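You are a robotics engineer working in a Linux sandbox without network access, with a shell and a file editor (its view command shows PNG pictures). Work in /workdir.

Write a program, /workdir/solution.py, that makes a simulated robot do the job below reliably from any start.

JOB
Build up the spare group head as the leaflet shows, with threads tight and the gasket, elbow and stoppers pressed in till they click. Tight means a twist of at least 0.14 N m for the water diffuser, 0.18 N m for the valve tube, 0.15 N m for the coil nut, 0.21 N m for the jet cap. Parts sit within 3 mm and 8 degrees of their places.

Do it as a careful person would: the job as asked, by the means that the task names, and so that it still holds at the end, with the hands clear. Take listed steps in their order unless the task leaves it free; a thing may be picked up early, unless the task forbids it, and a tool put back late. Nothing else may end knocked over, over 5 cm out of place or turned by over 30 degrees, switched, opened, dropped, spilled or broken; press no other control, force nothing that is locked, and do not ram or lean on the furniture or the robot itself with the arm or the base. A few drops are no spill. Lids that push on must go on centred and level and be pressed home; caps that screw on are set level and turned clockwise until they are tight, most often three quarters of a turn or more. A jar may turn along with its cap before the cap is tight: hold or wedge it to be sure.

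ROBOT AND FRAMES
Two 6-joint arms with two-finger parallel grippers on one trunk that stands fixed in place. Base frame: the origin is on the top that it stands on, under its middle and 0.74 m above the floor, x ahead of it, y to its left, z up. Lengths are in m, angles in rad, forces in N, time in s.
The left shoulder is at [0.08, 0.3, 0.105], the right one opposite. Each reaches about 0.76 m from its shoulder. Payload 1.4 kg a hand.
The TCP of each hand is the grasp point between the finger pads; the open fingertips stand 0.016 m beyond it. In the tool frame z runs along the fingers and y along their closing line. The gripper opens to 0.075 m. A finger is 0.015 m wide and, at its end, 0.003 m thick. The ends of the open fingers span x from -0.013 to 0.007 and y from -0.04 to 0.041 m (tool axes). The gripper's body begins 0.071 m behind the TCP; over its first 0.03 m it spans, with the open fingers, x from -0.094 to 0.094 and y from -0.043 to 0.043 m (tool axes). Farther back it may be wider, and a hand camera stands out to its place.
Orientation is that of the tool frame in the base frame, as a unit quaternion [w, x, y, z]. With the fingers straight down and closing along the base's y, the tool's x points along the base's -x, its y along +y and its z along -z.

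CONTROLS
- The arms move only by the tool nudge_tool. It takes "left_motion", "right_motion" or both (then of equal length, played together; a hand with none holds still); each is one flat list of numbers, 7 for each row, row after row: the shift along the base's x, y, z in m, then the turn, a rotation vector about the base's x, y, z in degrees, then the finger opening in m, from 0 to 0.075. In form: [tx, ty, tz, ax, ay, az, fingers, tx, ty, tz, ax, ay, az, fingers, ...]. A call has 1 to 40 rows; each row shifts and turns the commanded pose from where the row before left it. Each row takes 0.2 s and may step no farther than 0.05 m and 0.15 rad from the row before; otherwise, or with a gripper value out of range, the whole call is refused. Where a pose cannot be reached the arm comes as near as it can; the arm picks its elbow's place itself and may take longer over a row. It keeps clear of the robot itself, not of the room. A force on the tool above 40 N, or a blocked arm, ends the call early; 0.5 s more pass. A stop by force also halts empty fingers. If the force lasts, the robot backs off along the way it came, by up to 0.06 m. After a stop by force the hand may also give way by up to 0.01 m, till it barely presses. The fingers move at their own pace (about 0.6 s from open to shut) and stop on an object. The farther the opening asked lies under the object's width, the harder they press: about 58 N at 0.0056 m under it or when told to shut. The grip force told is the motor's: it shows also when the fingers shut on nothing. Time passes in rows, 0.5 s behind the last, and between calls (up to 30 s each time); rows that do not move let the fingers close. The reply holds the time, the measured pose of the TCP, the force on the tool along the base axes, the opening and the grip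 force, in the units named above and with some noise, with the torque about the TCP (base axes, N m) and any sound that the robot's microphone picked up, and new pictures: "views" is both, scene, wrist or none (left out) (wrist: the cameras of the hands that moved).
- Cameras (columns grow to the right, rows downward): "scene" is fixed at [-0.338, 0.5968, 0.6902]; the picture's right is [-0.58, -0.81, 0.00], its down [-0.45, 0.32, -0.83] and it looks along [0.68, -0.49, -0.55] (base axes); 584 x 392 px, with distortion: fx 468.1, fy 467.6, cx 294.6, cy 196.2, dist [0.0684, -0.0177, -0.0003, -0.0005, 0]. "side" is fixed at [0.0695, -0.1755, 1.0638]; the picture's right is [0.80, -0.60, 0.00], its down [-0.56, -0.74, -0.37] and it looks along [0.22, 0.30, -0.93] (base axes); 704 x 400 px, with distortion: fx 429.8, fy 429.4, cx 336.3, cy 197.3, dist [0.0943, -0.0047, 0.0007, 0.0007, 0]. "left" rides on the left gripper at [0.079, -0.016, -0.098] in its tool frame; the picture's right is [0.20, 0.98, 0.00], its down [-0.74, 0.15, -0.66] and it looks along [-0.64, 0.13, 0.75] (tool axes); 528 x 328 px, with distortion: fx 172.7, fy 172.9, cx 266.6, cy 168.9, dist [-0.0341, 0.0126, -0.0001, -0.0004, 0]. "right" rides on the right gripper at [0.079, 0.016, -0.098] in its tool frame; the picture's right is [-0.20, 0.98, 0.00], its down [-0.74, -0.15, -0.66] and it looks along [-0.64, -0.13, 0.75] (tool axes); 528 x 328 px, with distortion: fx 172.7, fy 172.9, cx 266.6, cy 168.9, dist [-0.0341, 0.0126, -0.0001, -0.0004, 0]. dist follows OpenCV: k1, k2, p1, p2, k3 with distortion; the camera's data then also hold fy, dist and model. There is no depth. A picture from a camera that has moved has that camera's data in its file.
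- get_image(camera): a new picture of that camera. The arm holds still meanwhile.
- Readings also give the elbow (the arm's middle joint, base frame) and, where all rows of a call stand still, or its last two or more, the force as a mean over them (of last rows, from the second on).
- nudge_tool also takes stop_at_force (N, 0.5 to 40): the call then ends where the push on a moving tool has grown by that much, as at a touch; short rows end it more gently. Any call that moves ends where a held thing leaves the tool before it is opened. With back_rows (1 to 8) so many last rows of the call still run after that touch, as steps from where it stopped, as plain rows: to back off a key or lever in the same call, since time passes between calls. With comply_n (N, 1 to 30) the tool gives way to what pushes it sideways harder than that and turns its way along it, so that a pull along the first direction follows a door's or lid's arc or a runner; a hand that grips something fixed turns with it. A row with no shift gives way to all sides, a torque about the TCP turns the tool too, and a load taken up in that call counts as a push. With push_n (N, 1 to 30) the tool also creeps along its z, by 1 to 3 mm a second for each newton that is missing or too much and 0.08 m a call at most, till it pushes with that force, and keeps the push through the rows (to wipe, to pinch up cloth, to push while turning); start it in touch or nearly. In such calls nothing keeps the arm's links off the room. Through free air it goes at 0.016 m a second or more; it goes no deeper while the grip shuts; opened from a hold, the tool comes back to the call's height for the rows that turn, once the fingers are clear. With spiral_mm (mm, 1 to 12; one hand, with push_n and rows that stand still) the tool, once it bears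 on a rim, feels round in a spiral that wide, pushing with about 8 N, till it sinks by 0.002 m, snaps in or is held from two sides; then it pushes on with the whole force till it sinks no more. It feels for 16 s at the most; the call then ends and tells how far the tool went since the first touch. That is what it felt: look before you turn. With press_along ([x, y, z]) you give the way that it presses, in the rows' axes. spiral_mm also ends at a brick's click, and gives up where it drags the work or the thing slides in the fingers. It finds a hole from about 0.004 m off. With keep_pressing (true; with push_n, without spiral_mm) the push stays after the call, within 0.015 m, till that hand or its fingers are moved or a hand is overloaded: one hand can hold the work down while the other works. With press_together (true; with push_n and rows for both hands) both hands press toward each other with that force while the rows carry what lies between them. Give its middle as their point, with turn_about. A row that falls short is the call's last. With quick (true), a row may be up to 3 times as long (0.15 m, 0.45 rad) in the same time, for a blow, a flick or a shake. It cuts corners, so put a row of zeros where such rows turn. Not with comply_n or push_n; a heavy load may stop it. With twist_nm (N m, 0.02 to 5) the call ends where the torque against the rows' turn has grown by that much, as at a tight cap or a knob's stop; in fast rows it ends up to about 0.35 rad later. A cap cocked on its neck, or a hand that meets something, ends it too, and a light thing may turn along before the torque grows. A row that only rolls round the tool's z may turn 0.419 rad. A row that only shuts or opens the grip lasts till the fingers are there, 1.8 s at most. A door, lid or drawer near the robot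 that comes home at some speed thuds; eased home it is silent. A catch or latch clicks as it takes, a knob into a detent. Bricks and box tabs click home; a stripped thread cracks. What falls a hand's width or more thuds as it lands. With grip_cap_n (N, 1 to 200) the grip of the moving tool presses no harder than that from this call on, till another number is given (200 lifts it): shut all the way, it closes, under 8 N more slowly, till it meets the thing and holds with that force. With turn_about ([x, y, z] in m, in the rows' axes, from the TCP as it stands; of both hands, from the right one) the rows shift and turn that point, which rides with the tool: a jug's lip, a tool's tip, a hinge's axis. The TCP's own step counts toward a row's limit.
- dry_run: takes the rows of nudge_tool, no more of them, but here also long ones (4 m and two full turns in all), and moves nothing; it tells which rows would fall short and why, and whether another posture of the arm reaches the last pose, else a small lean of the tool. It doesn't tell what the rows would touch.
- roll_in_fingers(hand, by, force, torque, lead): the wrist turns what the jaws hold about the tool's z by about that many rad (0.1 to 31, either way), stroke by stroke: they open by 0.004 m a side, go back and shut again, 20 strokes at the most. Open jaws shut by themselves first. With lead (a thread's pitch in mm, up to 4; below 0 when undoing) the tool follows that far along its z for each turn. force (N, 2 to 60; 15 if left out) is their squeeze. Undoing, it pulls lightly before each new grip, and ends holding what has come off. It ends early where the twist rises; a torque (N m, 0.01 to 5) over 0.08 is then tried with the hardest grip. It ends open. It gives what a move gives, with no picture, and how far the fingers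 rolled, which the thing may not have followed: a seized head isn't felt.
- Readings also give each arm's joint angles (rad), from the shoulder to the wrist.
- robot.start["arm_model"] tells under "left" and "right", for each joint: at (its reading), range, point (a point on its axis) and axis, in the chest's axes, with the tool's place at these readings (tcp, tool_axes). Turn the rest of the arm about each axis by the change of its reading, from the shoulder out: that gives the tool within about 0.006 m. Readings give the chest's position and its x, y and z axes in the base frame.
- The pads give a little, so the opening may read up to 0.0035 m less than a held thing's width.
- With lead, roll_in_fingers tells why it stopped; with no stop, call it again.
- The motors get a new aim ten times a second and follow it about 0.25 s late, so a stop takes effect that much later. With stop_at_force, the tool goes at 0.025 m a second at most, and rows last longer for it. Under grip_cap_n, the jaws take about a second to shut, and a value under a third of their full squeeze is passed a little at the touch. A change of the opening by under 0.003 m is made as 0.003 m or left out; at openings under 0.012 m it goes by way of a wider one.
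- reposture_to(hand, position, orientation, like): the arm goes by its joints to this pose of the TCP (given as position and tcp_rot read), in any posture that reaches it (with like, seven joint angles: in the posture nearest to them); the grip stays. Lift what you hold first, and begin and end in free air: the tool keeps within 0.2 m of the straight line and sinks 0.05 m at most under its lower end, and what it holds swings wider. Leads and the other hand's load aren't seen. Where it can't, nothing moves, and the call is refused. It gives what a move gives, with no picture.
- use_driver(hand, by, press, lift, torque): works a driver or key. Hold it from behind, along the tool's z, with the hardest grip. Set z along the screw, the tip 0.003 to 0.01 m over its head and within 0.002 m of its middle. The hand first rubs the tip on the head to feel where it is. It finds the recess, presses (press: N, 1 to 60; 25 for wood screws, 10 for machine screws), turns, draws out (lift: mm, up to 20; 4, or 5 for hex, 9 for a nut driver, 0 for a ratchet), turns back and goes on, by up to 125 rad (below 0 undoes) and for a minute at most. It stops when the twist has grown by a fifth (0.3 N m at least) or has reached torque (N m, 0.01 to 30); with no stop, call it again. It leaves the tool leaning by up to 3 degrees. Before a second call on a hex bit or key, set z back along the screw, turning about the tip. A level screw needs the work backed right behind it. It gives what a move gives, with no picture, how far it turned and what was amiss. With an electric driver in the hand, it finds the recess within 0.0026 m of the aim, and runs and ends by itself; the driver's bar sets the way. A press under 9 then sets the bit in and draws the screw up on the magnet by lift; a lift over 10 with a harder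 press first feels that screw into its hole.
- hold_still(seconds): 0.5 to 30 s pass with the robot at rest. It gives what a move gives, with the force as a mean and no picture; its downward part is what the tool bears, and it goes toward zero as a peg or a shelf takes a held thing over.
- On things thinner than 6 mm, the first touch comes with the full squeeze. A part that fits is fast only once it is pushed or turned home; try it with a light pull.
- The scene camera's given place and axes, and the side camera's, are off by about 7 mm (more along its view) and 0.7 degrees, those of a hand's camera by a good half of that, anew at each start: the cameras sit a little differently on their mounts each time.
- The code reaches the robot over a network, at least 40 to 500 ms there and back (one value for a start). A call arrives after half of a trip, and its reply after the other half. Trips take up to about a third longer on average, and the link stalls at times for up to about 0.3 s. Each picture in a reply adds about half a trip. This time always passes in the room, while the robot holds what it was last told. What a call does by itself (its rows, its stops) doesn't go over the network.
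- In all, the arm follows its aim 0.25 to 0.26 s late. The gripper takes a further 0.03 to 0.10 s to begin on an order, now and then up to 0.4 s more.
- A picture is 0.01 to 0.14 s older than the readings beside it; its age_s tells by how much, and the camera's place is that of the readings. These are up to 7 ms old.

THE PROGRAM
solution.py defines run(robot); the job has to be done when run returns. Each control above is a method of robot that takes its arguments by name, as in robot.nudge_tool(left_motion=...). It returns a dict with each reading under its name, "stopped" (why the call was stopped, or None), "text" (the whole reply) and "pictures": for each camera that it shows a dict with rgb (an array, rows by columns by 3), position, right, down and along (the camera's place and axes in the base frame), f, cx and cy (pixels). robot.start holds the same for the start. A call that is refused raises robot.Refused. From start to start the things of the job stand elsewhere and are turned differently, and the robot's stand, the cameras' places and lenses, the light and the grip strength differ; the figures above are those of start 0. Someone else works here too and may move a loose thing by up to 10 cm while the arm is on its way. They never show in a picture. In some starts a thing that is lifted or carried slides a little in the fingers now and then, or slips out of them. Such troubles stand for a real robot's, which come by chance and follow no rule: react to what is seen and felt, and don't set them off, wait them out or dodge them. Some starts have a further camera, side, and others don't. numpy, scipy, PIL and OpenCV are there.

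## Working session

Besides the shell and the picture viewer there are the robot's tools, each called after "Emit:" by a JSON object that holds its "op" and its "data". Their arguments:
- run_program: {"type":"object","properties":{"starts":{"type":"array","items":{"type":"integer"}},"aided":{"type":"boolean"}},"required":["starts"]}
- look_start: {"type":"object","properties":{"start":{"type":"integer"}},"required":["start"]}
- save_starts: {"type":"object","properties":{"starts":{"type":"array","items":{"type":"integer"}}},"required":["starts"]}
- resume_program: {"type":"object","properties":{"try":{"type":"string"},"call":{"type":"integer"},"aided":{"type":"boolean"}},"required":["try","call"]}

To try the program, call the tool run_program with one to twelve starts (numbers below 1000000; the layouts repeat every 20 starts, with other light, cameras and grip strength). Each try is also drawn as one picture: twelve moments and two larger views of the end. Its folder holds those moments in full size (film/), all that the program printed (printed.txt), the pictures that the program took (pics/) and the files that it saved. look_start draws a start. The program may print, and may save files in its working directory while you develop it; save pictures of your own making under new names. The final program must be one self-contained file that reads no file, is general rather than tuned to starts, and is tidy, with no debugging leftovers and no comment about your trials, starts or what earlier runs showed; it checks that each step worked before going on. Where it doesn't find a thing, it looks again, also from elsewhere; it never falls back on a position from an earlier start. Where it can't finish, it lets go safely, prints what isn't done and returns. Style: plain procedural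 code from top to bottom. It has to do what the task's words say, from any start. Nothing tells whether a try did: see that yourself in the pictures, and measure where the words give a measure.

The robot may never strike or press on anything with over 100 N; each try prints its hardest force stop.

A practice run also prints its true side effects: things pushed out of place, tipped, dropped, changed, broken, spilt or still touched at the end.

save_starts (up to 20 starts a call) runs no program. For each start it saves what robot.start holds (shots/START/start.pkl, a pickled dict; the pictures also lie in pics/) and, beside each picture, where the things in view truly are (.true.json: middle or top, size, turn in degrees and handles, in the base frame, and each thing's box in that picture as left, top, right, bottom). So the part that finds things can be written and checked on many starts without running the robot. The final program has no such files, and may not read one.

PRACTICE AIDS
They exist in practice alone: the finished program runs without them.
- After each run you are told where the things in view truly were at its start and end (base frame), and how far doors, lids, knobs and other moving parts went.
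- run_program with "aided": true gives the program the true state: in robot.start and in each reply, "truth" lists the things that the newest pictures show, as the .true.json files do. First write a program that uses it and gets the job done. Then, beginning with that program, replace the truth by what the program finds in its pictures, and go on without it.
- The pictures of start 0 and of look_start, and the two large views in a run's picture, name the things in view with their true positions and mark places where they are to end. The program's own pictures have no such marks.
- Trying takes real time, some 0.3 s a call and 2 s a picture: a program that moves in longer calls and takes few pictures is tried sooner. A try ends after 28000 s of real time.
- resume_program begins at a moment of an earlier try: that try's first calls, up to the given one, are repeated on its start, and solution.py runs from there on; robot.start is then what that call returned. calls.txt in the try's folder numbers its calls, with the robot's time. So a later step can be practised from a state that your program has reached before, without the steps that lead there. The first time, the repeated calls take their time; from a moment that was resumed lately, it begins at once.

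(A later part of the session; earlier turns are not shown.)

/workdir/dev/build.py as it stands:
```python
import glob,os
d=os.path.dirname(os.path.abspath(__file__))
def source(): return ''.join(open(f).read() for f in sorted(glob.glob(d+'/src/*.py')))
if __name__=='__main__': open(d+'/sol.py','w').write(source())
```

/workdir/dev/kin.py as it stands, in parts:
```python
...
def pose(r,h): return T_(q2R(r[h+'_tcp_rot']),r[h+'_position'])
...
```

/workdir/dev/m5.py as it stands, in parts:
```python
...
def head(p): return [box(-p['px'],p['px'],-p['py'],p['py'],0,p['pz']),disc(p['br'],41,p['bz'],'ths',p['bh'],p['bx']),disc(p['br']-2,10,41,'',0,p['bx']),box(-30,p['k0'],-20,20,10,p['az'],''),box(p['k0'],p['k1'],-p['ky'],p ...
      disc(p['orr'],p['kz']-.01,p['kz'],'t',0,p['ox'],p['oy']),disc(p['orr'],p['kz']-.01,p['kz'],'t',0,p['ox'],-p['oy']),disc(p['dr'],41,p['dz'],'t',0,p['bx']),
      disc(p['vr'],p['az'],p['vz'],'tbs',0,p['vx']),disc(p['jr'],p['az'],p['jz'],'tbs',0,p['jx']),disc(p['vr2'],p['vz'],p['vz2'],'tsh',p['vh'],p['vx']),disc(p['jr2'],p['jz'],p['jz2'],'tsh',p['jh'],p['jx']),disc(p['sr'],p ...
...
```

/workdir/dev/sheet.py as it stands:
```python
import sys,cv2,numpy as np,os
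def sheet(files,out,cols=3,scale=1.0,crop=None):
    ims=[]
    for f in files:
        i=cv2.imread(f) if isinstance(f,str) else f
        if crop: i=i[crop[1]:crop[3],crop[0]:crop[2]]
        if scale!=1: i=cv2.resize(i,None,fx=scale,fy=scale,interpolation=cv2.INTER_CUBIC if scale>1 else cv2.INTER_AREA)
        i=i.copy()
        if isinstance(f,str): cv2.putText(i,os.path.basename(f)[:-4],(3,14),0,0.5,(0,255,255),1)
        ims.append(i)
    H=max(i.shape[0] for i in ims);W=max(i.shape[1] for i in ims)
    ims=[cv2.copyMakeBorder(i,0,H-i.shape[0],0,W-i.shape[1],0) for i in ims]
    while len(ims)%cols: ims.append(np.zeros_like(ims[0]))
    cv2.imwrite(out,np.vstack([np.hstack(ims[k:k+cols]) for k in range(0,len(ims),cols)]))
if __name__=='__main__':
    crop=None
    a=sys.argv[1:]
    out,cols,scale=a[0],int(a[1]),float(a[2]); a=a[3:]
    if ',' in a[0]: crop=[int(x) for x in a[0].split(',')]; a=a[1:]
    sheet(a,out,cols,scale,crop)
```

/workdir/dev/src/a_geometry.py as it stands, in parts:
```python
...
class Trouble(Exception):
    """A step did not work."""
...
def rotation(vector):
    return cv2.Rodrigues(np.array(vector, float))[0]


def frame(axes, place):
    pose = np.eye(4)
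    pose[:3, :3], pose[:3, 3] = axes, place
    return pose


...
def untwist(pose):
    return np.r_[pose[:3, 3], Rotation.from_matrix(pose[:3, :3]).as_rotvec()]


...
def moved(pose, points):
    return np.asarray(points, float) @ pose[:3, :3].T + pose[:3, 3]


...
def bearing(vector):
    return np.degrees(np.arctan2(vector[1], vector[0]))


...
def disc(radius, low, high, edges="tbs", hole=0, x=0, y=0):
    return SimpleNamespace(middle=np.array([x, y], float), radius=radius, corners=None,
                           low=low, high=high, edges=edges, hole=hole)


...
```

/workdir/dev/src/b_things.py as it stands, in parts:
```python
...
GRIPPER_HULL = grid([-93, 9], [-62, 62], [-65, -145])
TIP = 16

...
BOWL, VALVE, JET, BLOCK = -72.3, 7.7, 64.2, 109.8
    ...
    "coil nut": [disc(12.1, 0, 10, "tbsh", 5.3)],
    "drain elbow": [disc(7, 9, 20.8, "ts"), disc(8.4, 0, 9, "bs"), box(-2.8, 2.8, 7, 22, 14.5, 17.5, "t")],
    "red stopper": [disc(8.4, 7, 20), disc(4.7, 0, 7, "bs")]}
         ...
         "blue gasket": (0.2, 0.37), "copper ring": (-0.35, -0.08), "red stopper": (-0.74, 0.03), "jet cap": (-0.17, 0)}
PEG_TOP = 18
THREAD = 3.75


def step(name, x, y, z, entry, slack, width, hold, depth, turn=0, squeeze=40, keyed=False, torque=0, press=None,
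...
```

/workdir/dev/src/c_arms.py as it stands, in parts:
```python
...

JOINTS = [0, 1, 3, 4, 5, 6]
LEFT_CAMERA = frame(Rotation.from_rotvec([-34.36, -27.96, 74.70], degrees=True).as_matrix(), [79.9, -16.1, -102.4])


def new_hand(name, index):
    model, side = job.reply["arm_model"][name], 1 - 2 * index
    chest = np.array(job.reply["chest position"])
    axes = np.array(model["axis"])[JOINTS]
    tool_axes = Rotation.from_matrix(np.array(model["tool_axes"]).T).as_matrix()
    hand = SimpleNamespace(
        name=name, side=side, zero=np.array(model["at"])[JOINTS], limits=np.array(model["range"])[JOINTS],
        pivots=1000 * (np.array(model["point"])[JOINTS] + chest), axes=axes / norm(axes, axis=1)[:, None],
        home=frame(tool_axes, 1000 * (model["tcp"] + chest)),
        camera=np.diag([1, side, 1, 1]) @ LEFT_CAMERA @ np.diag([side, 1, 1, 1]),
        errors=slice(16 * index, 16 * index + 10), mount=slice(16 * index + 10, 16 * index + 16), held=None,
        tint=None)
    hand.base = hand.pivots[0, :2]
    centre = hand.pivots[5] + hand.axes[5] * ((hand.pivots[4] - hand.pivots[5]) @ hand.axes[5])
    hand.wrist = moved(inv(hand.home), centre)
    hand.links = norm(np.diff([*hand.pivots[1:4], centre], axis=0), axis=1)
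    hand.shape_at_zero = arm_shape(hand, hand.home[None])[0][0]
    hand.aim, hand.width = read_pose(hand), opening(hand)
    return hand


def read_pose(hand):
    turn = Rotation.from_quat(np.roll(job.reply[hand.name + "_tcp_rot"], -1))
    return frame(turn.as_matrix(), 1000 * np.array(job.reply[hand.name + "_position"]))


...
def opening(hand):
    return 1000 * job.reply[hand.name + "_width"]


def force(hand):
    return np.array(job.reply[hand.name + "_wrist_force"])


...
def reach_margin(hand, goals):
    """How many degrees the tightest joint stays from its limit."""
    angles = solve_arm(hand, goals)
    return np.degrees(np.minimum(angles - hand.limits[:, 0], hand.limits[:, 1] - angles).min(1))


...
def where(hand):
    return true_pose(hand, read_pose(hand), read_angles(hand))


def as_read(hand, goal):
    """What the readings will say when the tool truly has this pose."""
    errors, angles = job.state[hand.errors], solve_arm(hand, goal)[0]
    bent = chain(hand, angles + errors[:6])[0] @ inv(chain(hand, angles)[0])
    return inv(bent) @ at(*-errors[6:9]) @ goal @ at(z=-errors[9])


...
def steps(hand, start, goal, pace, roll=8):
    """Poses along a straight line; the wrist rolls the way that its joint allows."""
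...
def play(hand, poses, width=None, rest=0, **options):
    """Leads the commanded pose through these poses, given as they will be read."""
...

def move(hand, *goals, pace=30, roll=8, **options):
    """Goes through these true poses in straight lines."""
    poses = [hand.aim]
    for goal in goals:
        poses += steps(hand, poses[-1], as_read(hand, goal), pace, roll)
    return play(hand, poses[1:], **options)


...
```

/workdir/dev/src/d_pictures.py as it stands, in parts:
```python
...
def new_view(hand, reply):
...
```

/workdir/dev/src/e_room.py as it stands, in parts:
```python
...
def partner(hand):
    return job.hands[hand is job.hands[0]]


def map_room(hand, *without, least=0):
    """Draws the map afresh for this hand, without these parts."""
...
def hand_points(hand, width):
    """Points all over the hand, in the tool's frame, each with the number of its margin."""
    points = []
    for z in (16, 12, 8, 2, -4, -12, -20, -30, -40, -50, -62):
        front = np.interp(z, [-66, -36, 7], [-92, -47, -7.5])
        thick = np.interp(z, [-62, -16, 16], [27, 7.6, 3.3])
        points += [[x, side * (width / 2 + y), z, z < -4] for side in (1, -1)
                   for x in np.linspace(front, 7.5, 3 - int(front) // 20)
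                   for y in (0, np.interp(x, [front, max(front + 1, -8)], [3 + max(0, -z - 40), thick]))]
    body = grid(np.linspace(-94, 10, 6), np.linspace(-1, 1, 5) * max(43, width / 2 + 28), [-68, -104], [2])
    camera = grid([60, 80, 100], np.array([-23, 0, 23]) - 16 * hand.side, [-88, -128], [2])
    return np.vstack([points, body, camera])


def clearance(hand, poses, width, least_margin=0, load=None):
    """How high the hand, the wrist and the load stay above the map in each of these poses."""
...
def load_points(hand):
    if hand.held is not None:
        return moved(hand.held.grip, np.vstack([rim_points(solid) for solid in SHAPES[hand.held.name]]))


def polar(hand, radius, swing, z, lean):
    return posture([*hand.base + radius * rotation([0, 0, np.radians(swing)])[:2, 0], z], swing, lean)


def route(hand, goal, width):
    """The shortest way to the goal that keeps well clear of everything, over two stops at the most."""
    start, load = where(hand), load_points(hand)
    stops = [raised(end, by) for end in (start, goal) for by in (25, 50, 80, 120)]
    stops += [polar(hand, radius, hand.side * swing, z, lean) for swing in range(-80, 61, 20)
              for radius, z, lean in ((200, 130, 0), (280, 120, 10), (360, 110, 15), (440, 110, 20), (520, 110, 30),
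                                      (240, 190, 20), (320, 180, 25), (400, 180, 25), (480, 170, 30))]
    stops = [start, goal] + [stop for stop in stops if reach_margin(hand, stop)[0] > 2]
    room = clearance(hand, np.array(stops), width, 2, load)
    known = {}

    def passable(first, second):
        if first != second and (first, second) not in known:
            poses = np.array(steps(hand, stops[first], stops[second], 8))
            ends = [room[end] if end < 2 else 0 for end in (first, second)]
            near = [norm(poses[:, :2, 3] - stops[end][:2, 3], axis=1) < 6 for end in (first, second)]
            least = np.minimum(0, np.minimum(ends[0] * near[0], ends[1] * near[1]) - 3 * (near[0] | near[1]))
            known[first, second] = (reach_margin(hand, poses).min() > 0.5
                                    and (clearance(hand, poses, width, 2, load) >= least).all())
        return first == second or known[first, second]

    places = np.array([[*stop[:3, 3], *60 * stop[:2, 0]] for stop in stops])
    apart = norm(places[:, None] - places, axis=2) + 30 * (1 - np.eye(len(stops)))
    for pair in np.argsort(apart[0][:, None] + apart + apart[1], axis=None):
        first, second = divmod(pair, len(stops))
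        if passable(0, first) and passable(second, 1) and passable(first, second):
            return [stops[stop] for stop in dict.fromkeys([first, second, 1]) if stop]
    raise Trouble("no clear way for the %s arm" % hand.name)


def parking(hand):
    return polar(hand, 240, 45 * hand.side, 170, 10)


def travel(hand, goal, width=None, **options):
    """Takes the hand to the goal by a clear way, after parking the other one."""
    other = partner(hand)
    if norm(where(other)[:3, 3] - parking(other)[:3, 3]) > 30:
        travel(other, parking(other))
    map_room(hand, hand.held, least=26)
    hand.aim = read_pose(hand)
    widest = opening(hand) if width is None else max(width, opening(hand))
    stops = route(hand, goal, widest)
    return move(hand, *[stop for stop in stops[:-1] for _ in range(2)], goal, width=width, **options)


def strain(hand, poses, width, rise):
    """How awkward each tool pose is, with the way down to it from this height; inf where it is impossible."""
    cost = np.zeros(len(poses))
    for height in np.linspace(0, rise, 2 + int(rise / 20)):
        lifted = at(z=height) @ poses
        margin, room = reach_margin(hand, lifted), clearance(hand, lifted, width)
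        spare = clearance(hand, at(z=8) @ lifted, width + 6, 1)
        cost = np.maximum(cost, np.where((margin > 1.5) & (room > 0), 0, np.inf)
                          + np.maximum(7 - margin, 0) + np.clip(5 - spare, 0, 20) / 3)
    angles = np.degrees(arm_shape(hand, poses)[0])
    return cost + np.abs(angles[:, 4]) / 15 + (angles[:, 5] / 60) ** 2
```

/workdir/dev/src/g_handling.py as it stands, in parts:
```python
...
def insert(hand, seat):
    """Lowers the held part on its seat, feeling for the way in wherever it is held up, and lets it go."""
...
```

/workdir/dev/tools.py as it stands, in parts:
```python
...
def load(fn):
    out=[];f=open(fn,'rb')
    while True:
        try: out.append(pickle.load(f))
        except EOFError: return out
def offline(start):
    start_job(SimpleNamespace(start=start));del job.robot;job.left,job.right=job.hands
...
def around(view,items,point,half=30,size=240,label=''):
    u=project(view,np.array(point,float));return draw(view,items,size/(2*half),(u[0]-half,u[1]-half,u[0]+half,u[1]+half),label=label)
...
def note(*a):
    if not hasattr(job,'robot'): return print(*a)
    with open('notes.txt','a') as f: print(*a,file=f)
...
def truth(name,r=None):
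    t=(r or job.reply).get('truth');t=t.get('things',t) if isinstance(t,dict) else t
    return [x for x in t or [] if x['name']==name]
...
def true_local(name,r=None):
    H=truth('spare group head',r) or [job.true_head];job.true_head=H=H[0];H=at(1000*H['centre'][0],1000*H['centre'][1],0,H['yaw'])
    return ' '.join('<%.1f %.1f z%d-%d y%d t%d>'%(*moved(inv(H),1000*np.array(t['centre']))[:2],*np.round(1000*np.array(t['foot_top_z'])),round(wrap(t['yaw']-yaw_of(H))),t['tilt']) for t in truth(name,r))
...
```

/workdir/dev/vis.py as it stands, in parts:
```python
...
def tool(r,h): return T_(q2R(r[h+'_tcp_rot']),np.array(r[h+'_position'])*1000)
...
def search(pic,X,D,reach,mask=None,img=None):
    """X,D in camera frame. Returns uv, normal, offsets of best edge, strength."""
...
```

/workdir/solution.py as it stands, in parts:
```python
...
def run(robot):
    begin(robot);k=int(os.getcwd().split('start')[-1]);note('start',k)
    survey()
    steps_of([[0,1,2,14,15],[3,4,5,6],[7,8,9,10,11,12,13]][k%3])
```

```bash
cd /workdir; cat > dev/t28.py <<'E'
import sys,re; sys.path.insert(0,'/workdir/dev')
from tools import *
offline(pickle.load(open('/workdir/shots/0/start.pkl','rb')))
rows=[]
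for d in sorted(glob.glob('/workdir/runs/%s_*'%sys.argv[1])):
    N=open(d+'/notes.txt').read().split('\n');L={n:(kw,r) for n,_,kw,r in load(d+'/log.pkl')}
    H=[t for t in (L[0][1]['truth']['things'] if isinstance(L[0][1]['truth'],dict) else L[0][1]['truth']) if t['name']=='spare group head']
    if not H: H=[t for n in L for t in truth('spare group head',L[n][1])]
    hy=H[0]['yaw'];held=[]
    for i,l in enumerate(N):
        if l.startswith('STEP'): name=re.match(r'STEP (\D+) \d',l).group(1);held=[];first=True
        if l.startswith(' plan'): hand=l.split()[2];lean=l.split()[6]
        m=re.match(r'  held (\S+):(\S+) m(\S+)',l)
        if m: held.append('%s:%s/%s'%m.groups())
        if l.startswith('  over') and first:
            first=False;n=int(l.split()[1]);pts=[]
            for k in range(i,i+3):
                m=re.search(r'<(\S+) (\S+) z',N[k])
                if m: pts.append([float(m.group(1)),float(m.group(2))])
            how=[h for h in LEAFLET if h.name==name][0];p=np.mean(pts,0)-how.seat[:2,3]-[0,{'solenoid coil':-5,'drain elbow':6.5}.get(name,0)]
            if name=='red stopper': p[1]=abs(np.mean(pts,0)[1])-32.5
            job.reply={**job.reply,**L[n][1]};P=read_pose(getattr(job,hand));heading=bearing(-P[:2,0])
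            e=(at(yaw=hy-heading)[:2,:2]@p)
            rows.append('%-15s %s %s lean %2s ahead %5.1f left %5.1f  %s'%(name,d[-2:],hand[0],lean,*e,' '.join(held)))
print('\n'.join(sorted(rows)))
E
python dev/t28.py 033
```

```text
blue gasket     21 l lean  0 ahead   0.3 left  -0.4  -0.5:0.66/0.64 -0.5:0.62/0.61 0.0:0.64/0.64
blue gasket     24 l lean  0 ahead   0.7 left   0.5  -0.5:0.68/0.67 -0.5:0.67/0.65 -0.5:0.69/0.68
blue gasket     27 l lean  0 ahead   0.6 left   0.4  -0.5:0.69/0.66 -0.5:0.65/0.64 -0.5:0.67/0.67
coil nut        20 l lean 10 ahead  -1.2 left   0.2  -0.5:0.54/0.49 -0.5:0.45/0.42 -0.5:0.39/0.35
coil nut        26 r lean 10 ahead  -1.5 left   0.9  -0.5:0.45/0.42 -0.5:0.32/0.27 -0.5:0.30/0.26
coil washer     20 l lean  5 ahead  -2.0 left   0.3  0.5:0.45/0.39 0.5:0.39/0.32 0.5:0.28/0.25
coil washer     26 r lean 10 ahead  -0.9 left   1.2  0.0:0.52/0.52 0.0:0.32/0.32 -0.5:0.29/0.28
copper ring     25 r lean  0 ahead  -1.2 left   0.8  0.5:0.58/0.55 0.5:0.43/0.38 1.0:0.39/0.36
copper ring     28 r lean 15 ahead  -0.0 left  -0.4  0.5:0.44/0.42 0.0:0.54/0.54 0.0:0.53/0.53
drain elbow     20 l lean 15 ahead  -0.1 left   0.6  -3.0:0.26/0.05 0.5:0.12/0.11 0.5:0.16/0.15
flow jet        22 r lean 15 ahead   2.9 left   0.0  -2.0:0.35/0.23 -2.5:0.15/0.03 -3.5:0.06/0.04
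flow jet        25 r lean  0 ahead  -1.6 left   0.8  -2.5:0.21/0.19 -2.0:0.23/0.23 -1.5:0.26/0.22
flow jet        28 l lean 20 ahead   0.6 left   0.2  -0.5:0.16/0.13 0.0:0.11/0.11 0.0:0.17/0.17
jet cap         25 r lean  0 ahead  -1.4 left   0.8  0.0:0.44/0.44 0.0:0.35/0.35 0.0:0.41/0.41
jet strainer    25 r lean  0 ahead  -1.7 left   0.9  -1.0:0.43/0.41 -1.0:0.42/0.39 0.0:0.38/0.38
jet strainer    28 r lean 20 ahead   2.0 left   2.0  -1.5:0.46/0.33 0.0:0.33/0.33 0.0:0.31/0.31
red stopper     21 r lean  0 ahead   0.1 left   0.3  0.5:0.35/0.35 1.0:0.31/0.26 0.5:0.40/0.36
red stopper     21 r lean  0 ahead  -0.6 left   0.2  -2.5:0.36/0.35 -2.5:0.30/0.29 0.0:0.31/0.31
red stopper     27 r lean  0 ahead   0.8 left   0.4  0.0:0.37/0.37 -2.0:0.26/0.22 0.0:0.27/0.27
red stopper     27 r lean  0 ahead -94.6 left -117.2  0.0:0.43/0.43 0.0:0.36/0.36 0.0:0.36/0.36
shower cup      21 l lean  0 ahead   0.0 left  -0.3  0.5:0.33/0.32 0.0:0.41/0.41 0.0:0.41/0.41
shower cup      24 l lean  0 ahead   0.4 left  -0.1  0.5:0.36/0.34 -0.5:0.43/0.41 -0.5:0.42/0.41
shower cup      27 l lean  0 ahead  -0.4 left   0.7  0.0:0.43/0.43 -0.5:0.45/0.44 0.0:0.52/0.52
solenoid coil   20 l lean 10 ahead   0.1 left  -1.0  0.0:0.54/0.54 0.0:0.57/0.57 0.0:0.58/0.58
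solenoid coil   26 l lean  5 ahead  -1.7 left   0.1  0.0:0.65/0.65 -0.5:0.67/0.63 -0.5:0.66/0.63
valve plunger   20 l lean  0 ahead  -0.2 left  -1.1  0.0:0.26/0.26 -1.0:0.22/0.18 -1.0:0.31/0.31
valve plunger   26 l lean  0 ahead   0.4 left  -1.9  0.0:0.44/0.44 1.0:0.12/0.10 1.5:0.29/0.26
valve seal      20 l lean  0 ahead   1.0 left  -0.3  -0.5:0.32/0.30 0.5:0.36/0.36 0.0:0.47/0.47
valve seal      23 l lean  0 ahead  -0.3 left  -1.0  1.0:0.41/0.36 0.0:0.42/0.42 -0.5:0.50/0.50
valve seal      26 l lean  0 ahead   0.6 left  -0.9  -0.5:0.50/0.49 0.0:0.38/0.38 0.0:0.45/0.45
valve tube      20 l lean  0 ahead  -0.5 left  -0.3  0.0:0.48/0.48 0.0:0.43/0.43 0.0:0.43/0.43
valve tube      26 l lean  0 ahead  -1.3 left  -0.8  0.0:0.44/0.44 0.0:0.36/0.36 0.0:0.37/0.37
water diffuser  21 l lean  0 ahead  -0.1 left   0.1  -0.5:0.45/0.44 0.0:0.33/0.33 0.0:0.37/0.37
water diffuser  24 l lean  0 ahead   0.9 left   0.4  -0.5:0.43/0.43 0.0:0.35/0.35 0.0:0.43/0.43
water diffuser  27 l lean  0 ahead  -0.5 left   0.2  -0.5:0.39/0.39 1.5:0.42/0.31 1.5:0.36/0.25
```

```bash
cd /workdir; cat > /tmp/v.py <<'E'
import sys; sys.path.insert(0,'/workdir/dev')
from tools import *
ims=[]
def grab(run,n,h,name,fin=False):
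    d='/workdir/runs/'+run;L={k:r for k,_,kw,r in load(d+'/log.pkl')};offline(L[0]);S=dict(load(d+'/snaps.pkl'))[n];vars(job).update(S)
    hand=job.hands[h=='right'];job.reply={**job.reply,**L[n]};v=new_view(hand,L[n])
    p=[p for p in job.parts if p.name==name][0]
    S2=dict(load(d+'/snaps.pkl'))[n];P=p.pose if p.pose is not None else v.tool@p.grip
    c=moved(P,[0,0,11]);ims.append((around(v,[],c,19,300,'%s %d'%(run[-2:],n)),around(v,[(SHAPES[name],P)],c,19,300)))
L=open('/workdir/runs/033_start20/notes.txt').read()
for n,_,kw,r in load('/workdir/runs/033_start20/log.pkl'):
    if 355<n<392 and r['pictures']: print(n,list(r['pictures']))
for n in [n for n,_,kw,r in load('/workdir/runs/033_start20/log.pkl') if 355<n<380 and r['pictures']][:4]: grab('033_start20',n,'left','drain elbow')
for n in (25,35): grab('033_start22',n,'right','flow jet')
cv2.imwrite('/tmp/x.png',np.vstack([np.hstack([i[k] for i in ims]) for k in (0,1)]))
E
python /tmp/v.py; ls start0/pics; grep -n -A12 '"drain elbow"' shots/0/pics/*side.true.json | head -40
```

```text
361 ['left']
372 ['left']
374 ['left']
377 ['left']
380 ['left']
000_left.json
000_left.png
000_right.json
000_right.png
000_scene.json
000_scene.png
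000_side.json
000_side.png
1:{"time_s": 0.0, "things": [{"name": "spare group head", "centre": [0.276, 0.053, 0.028], "size": [0.25, 0.116, 0.056], "yaw": -164.0, "tilt": 0, "foot_top_z": [0.0, 0.056], "box": [298, 196, 393, 299]}, {"name": "shower cup", "centre": [0.253, 0.437, 0.016], "size": [0.06, 0.06, 0.02], "yaw": -90.0, "tilt": 0, "foot_top_z": [0.006, 0.026], "box": [250, 134, 268, 153]}, {"name": "valve seal", "centre": [0.243, 0.36, 0.02], "size": [0.028, 0.028, 0.003], "yaw": -90.0, "tilt": 0, "foot_top_z": [0.018, 0.021], "box": [263, 158, 274, 167]}, {"name": "valve plunger", "centre": [0.298, 0.504, 0.014], "size": [0.011, 0.011, 0.028], "yaw": 43.0, "tilt": 0, "foot_top_z": [0.0, 0.028]}, {"name": "solenoid coil", "centre": [0.354, 0.325, 0.024], "size": [0.034, 0.046, 0.036], "yaw": -90.0, "tilt": 0, "foot_top_z": [0.006, 0.042], "box": [300, 137, 320, 159]}, {"name": "coil washer", "centre": [0.246, -0.117, 0.019], "size": [0.024, 0.024, 0.002], "yaw": -90.0, "tilt": 0, "foot_top_z": [0.018, 0.02], "box": [375, 301, 385, 312]}, {"name": "flow jet", "centre": [0.286, -0.18, 0.017], "size": [0.012, 0.012, 0.022], "yaw": 25.0, "tilt": 0, "foot_top_z": [0.006, 0.028], "box": [407, 316, 413, 322]}, {"name": "jet strainer", "centre": [0.315, -0.344, 0.011], "size": [0.016, 0.016, 0.022], "yaw": 28.0, "tilt": 0, "foot_top_z": [0.0, 0.022]}, {"name": "copper ring", "centre": [0.356, -0.18, 0.019], "size": [0.03, 0.03, 0.002], "yaw": -90.0, "tilt": 0, "foot_top_z": [0.018, 0.02], "box": [426, 294, 440, 308]}, {"name": "water diffuser", "centre": [0.246, 0.303, 0.012], "size": [0.03, 0.03, 0.012], "yaw": -90.0, "tilt": 0, "foot_top_z": [0.006, 0.018], "box": [275, 173, 287, 184]}, {"name": "blue gasket", "centre": [0.343, 0.433, 0.01], "size": [0.073, 0.073, 0.008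], "yaw": -90.0, "tilt": 0, "foot_top_z": [0.006, 0.015], "box": [271, 115, 296, 138]}, {"name": "valve tube", "centre": [0.301, 0.3, 0.041], "size": [0.027, 0.027, 0.069], "yaw": -90.0, "tilt": 0, "foot_top_z": [0.006, 0.075], "box": [294, 157, 304, 174]}, {"name": "coil nut", "centre": [0.301, -0.117, 0.011], "size": [0.025, 0.025, 0.01], "yaw": -90.0, "tilt": 0, "foot_top_z": [0.006, 0.016], "box": [392, 288, 402, 299]}, {"name": "drain elbow", "centre": [0.358, -0.117, 0.017], "size": [0.017, 0.03, 0.021], "yaw": -90.0, "tilt": 0, "foot_top_z": [0.006, 0.027], "box": [410, 274, 422, 285]}, {"name": "jet cap", "centre": [0.365, -0.236, 0.019], "size": [0.029, 0.033, 0.026], "yaw": 144.0, "tilt": 0, "foot_top_z": [0.006, 0.032], "box": [444, 311, 460, 326]}, {"name": "red stopper", "centre": [0.272, -0.241, 0.016], "size": [0.017, 0.017, 0.02], "yaw": -131.0, "tilt": 0, "foot_top_z": [0.006, 0.026], "box": [419, 342, 428, 349]}]}Traceback (most recent call last):
  File "/tmp/v.py", line 15, in <module>
    cv2.imwrite('/tmp/x.png',np.vstack([np.hstack([i[k] for i in ims]) for k in (0,1)]))
                                        ~~~~~~~~~^^^^^^^^^^^^^^^^^^^^^
    return _nx.concatenate(arrs, 1, dtype=dtype, casting=casting)
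           ~~~~~~~~~~~~~~~^^^^^^^^^^^^^^^^^^^^^^^^^^^^^^^^^^^^^^^
ValueError: all the input array dimensions except for the concatenation axis must match exactly, but along dimension 0, the array at index 0 has size 300 and the array at index 4 has size 292
```

View /tmp/x.png

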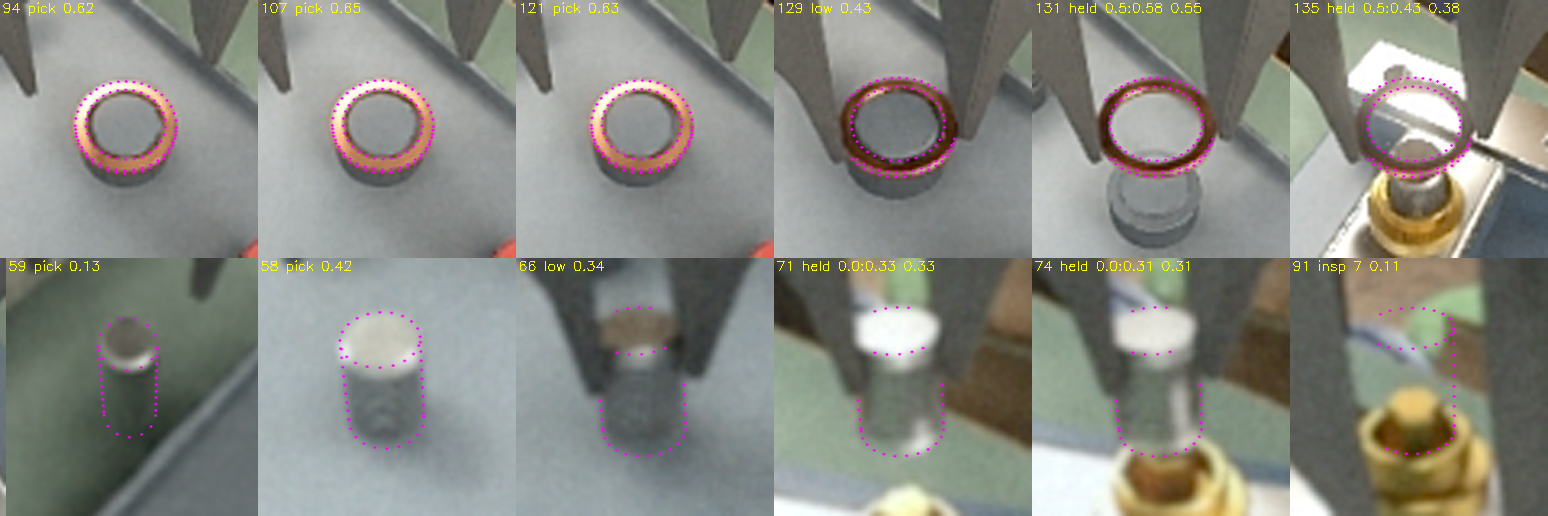

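```bash
cd /workdir; sed -i 's/np.hstack(\[i\[k\] for i in ims\])/np.hstack([cv2.resize(i[k],(260,260)) for i in ims])/' /tmp/v.py; python /tmp/v.py >/dev/null
```

```text
(no output)
```

View /tmp/x.png

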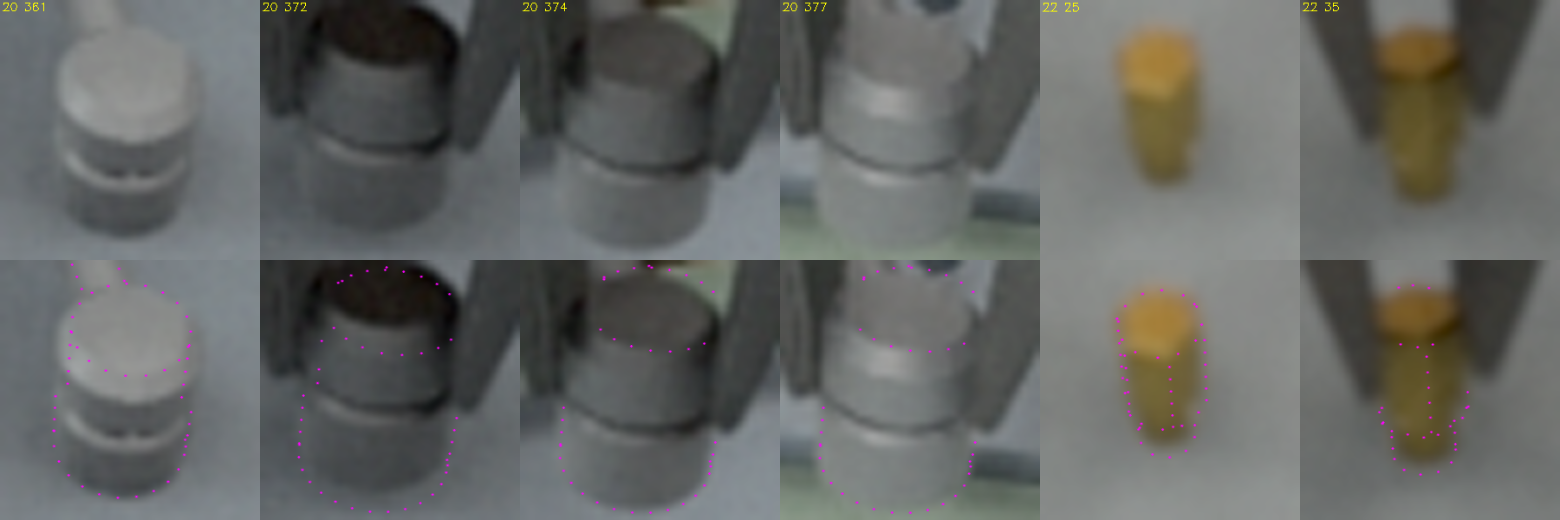

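```bash
cd /workdir/dev; cp -r src src_old2; python - <<'E'
import re
def sub(f,a,b,c=1):
    s=open('src/'+f).read();assert s.count(a)>=1,(f,a);open('src/'+f,'w').write(s.replace(a,b) if c==0 else s.replace(a,b,c))
# things
sub('b_things.py','TIP = 16','TIP = 15')
sub('b_things.py','''[disc(7, 9, 20.8, "ts"), disc(8.4, 0, 9, "bs"), box(-2.8, 2.8, 7, 22, 14.5, 17.5, "t")],''',
 '''[disc(7, 18, 21, "t"), disc(8.2, 9.5, 18, "bs"), disc(8.4, 0, 9, "bs"),
                    box(-2.8, 2.8, 7, 22, 14.5, 17.5, "t")],''')
s=open('src/b_things.py').read()
s=s[:s.index('THREAD = 3.75')]+'''

def step(name, x, y, z, entry, slack, width, hold, depth, turn=0, squeeze=40, keyed=False, torque=0, turns=3,
         press=None, aside=0, drop=0):
    """A step of the leaflet. The part ends with its foot at x, y, z on the head. It first meets the head at the
    height entry, and may be let go slack above the height to which the fingers bring it, which is drop above the end.
    The fingers take it where it is width wide, hold above its foot, aside from its axis and depth behind their tips,
    at any heading or at multiples of turn. A click fit is pressed with the fingertips press apart."""
    return SimpleNamespace(name=name, seat=at(x, y, z), entry=entry, slack=slack, width=width, hold=hold, depth=depth,
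                           turn=turn, squeeze=squeeze, keyed=keyed, torque=torque, thread=360 * turns, press=press,
                           aside=aside, drop=drop)


LEAFLET = [
    step("water diffuser", BOWL, 0, 44.4, 54.5, 3, 29.2, 7, 4.5, torque=0.14, drop=3.75),
    step("shower cup", BOWL, 0, 40, 56.5, 3, 56, 13, 6, squeeze=9),
    step("blue gasket", BOWL, 0, 41, 60, 2.5, 7.5, 6.5, 1.5, squeeze=9, press=62, aside=32.8, drop=15.5),
    step("flow jet", JET, 0, 40, 54, 4, 10.3, 18.5, 3.5, turn=60),
    step("jet strainer", JET, 0, 48, 62, 4, 15.6, 17, 5, squeeze=25),
    step("copper ring", JET, 0, 48.3, 70, 4, 29.8, 1, 3.5, squeeze=25),
    step("jet cap", JET, 0, 50.3, 70, 3, 29, 13, 8, turn=60, torque=0.21, drop=3.75),
    step("valve seal", VALVE, 0, 48.3, 56, 3.7, 28.2, 1.5, 3.5),
    step("valve plunger", VALVE, 0, 48, 56, 4, 10.8, 23, 6),
    step("valve tube", VALVE, 0, 51, 76, 3, 25, 6, 4, turn=60, torque=0.18, drop=3.75),
    step("solenoid coil", VALVE, 0, 61, 120, 5, 35, 29, 8, turn=90, keyed=True),
    step("coil washer", VALVE, 0, 97, 120, 4, 23.8, 1, 3.5, drop=3),
    step("coil nut", VALVE, 0, 98.3, 120, 3, 24.2, 7.5, 4, torque=0.15, turns=6, drop=9),
    step("drain elbow", VALVE, 0, 110, 120, 5, 16.4, 14.5, 7, turn=180, squeeze=60, keyed=True, press=0),
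    step("red stopper", BLOCK, 32.5, 37, 44, 4, 16.8, 16.5, 5, squeeze=60, press=0),
    step("red stopper", BLOCK, -32.5, 37, 44, 4, 16.8, 16.5, 5, squeeze=60, press=0)]
'''+s[s.index('BY_SIZE'):]
s=s.replace('PEG_TOP = 18\n\n\n','PEG_TOP = 18\n\n\n')
open('src/b_things.py','w').write(s)
# arms
sub('c_arms.py','''        tint=None)
''','''        tint=None, sag=np.zeros(6))
    hand.limits[2, 0] = STRAIGHTEST
''')
sub('c_arms.py','JOINTS = [0, 1, 3, 4, 5, 6]\n','JOINTS = [0, 1, 3, 4, 5, 6]\nSTRAIGHTEST = np.radians(26)\n')
s=open('src/c_arms.py').read()
s=s[:s.index('def move(')]+'''def offset(hand):
    """How far the tool stands off its command: a shift and a turn."""
    now = read_pose(hand)
    return np.r_[now[:3, 3] - hand.aim[:3, 3], untwist(now @ inv(hand.aim))[3:]]


def lag(hand):
    """How far the tool stands off its command because something holds it back."""
    return offset(hand) - hand.sag


def note_sag(hand):
    """Notes how far the soft joints let the tool hang off its command in free air."""
    hand.sag = np.clip(offset(hand), -MOST_SAG, MOST_SAG)


def order(hand, goal, sag):
    """The command that brings the tool to this true pose."""
    goal = as_read(hand, goal)
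    return frame(rotation(-sag[3:]) @ goal[:3, :3], goal[:3, 3] - sag[:3])


def move(hand, *goals, pace=30, roll=8, **options):
    """Goes through these true poses in straight lines."""
    poses = [hand.aim]
    for goal in goals:
        poses += steps(hand, poses[-1], order(hand, goal, hand.sag), pace, roll)
    return play(hand, poses[1:], **options)


def settle(hand, goal, within=0.5, tries=4):
    """Corrects the tool's pose in free air until it is this near to the goal."""
    for _ in range(tries):
        miss = untwist(inv(where(hand)) @ goal)
        if norm(miss[:3]) < within and np.degrees(norm(miss[3:])) < 2 * within:
            break
        note_sag(hand)
        move(hand, goal, pace=8)


def sink(hand, goal, by):
    """Lowers the command, and steers the tool back over the goal as far as that takes little force."""
    aim = order(hand, goal, hand.sag + np.clip(lag(hand), -MOST_STEERING, MOST_STEERING))
    aim[2, 3] = hand.aim[2, 3] - by
    play(hand, steps(hand, hand.aim, aim, 2.5))


def height_over(hand, goal):
    return where(hand)[2, 3] - goal[2, 3]


def lower(hand, goal, stage=4):
    """Goes down to the goal by stages, until the tool is there or is held up."""
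    for _ in range(40):
        if height_over(hand, goal) < 0.7 or lag(hand)[2] > 6:
            break
        sink(hand, goal, np.clip(height_over(hand, goal), 2, stage))
        note("  low", job.robot.n, (where(hand)[:3, 3] - goal[:3, 3]).round(1), "lag %.1f" % lag(hand)[2], force(hand), true_local(job.current.name))  #dev


def relax(hand):
    """Stops pushing on whatever the tool touches."""
    move(hand, where(hand), pace=6)


def raised(pose, by):
    return at(z=by) @ pose
'''
s=s.replace('STRAIGHTEST = np.radians(26)\n','STRAIGHTEST = np.radians(26)\nMOST_SAG, MOST_STEERING = np.array([15, 15, 15, 0.12, 0.12, 0.12]), np.array([3.5, 3.5, 0, 0.05, 0.05, 0.05])\n')
open('src/c_arms.py','w').write(s)
# room
sub('e_room.py','''    for z in (16, 12, 8, 2, -4, -12, -20, -30, -40, -50, -62):
        front = np.interp(z, [-66, -36, 7], [-92, -47, -7.5])''','''    for z in (15, 11, 8, 2, -4, -12, -20, -30, -40, -50, -62):
        front, back = np.interp(z, [-66, -36, 7, 15], [-92, -47, -7.5, -2]), np.interp(z, [10, 15], [7.5, 2])''')
sub('e_room.py','np.linspace(front, 7.5, 3','np.linspace(front, back, 3')
s=open('src/e_room.py').read()
a,b=s.index('def route('),s.index('def parking(')
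s=s[:a]+'''def route(hand, goal, width, margin):
    """The shortest way to the goal that keeps clear of everything, over two stops at the most."""
    start, load = where(hand), load_points(hand)
    stops = [raised(end, by) for end in (start, goal) for by in (25, 50, 80, 120)]
    stops += [polar(hand, radius, hand.side * swing, z, lean) for swing in range(-80, 61, 20)
              for radius, z, lean in ((200, 130, 0), (280, 120, 10), (360, 110, 15), (440, 110, 20), (520, 110, 30),
                                      (240, 190, 20), (320, 180, 25), (400, 180, 25), (480, 170, 30))]
    tightest = min(0.5, reach_margin(hand, [start, goal]).min() - 2)
    stops = [start, goal] + [stop for stop in stops if reach_margin(hand, stop)[0] > tightest + 1.5]
    room = clearance(hand, np.array(stops), width, margin, load)
    known = {}

    def passable(first, second):
        if first != second and (first, second) not in known:
            poses = np.array(steps(hand, stops[first], stops[second], 8))
            ends = [room[end] if end < 2 else 0 for end in (first, second)]
            near = [norm(poses[:, :2, 3] - stops[end][:2, 3], axis=1) < 6 for end in (first, second)]
            least = np.minimum(0, np.minimum(ends[0] * near[0], ends[1] * near[1]) - 3 * (near[0] | near[1]))
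            known[first, second] = (reach_margin(hand, poses).min() > tightest
                                    and (clearance(hand, poses, width, margin, load) >= least).all())
        return first == second or known[first, second]

    places = np.array([[*stop[:3, 3], *60 * stop[:2, 0]] for stop in stops])
    apart = norm(places[:, None] - places, axis=2) + 30 * (1 - np.eye(len(stops)))
    for pair in np.argsort(apart[0][:, None] + apart + apart[1], axis=None):
        first, second = divmod(pair, len(stops))
        if passable(0, first) and passable(second, 1) and passable(first, second):
            return [stops[stop] for stop in dict.fromkeys([first, second, 1]) if stop]
    return None


'''+s[b:]
a,b=s.index('def travel('),s.index('def strain(')
s=s[:a]+'''def parked(hand):
    return norm(where(hand)[:3, 3] - parking(hand)[:3, 3]) < 30


def travel(hand, goal, width=None, **options):
    """Takes the hand to the goal by a clear way, after parking the other one."""
    if not parked(partner(hand)):
        travel(partner(hand), parking(partner(hand)))
    widest = opening(hand) if width is None else max(width, opening(hand))
    for least, margin in ((32, 2), (0, 1)):
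        map_room(hand, hand.held, least=least)
        stops = route(hand, goal, widest, margin)
        if stops:
            note_sag(hand)
            return move(hand, *[stop for stop in stops[:-1] for _ in range(2)], goal, width=width, **options)
    raise Trouble("no clear way for the %s arm" % hand.name)


'''+s[b:]
s=s.replace('''    return cost + np.abs(angles[:, 4]) / 15 + (angles[:, 5] / 60) ** 2''','''    lean = np.degrees(np.arccos(np.clip(-poses[:, 2, 2], -1, 1)))
    return cost + np.abs(angles[:, 4]) / 15 + (angles[:, 5] / 60) ** 2 + lean / 16 + (lean / 14) ** 2''')
open('src/e_room.py','w').write(s)
E
grep -n "def travel" -A16 src/e_room.py | head -5
```

```text
128:def travel(hand, goal, width=None, **options):
129-    """Takes the hand to the goal by a clear way, after parking the other one."""
130-    if not parked(partner(hand)):
131-        travel(partner(hand), parking(partner(hand)))
132-    widest = opening(hand) if width is None else max(width, opening(hand))
```

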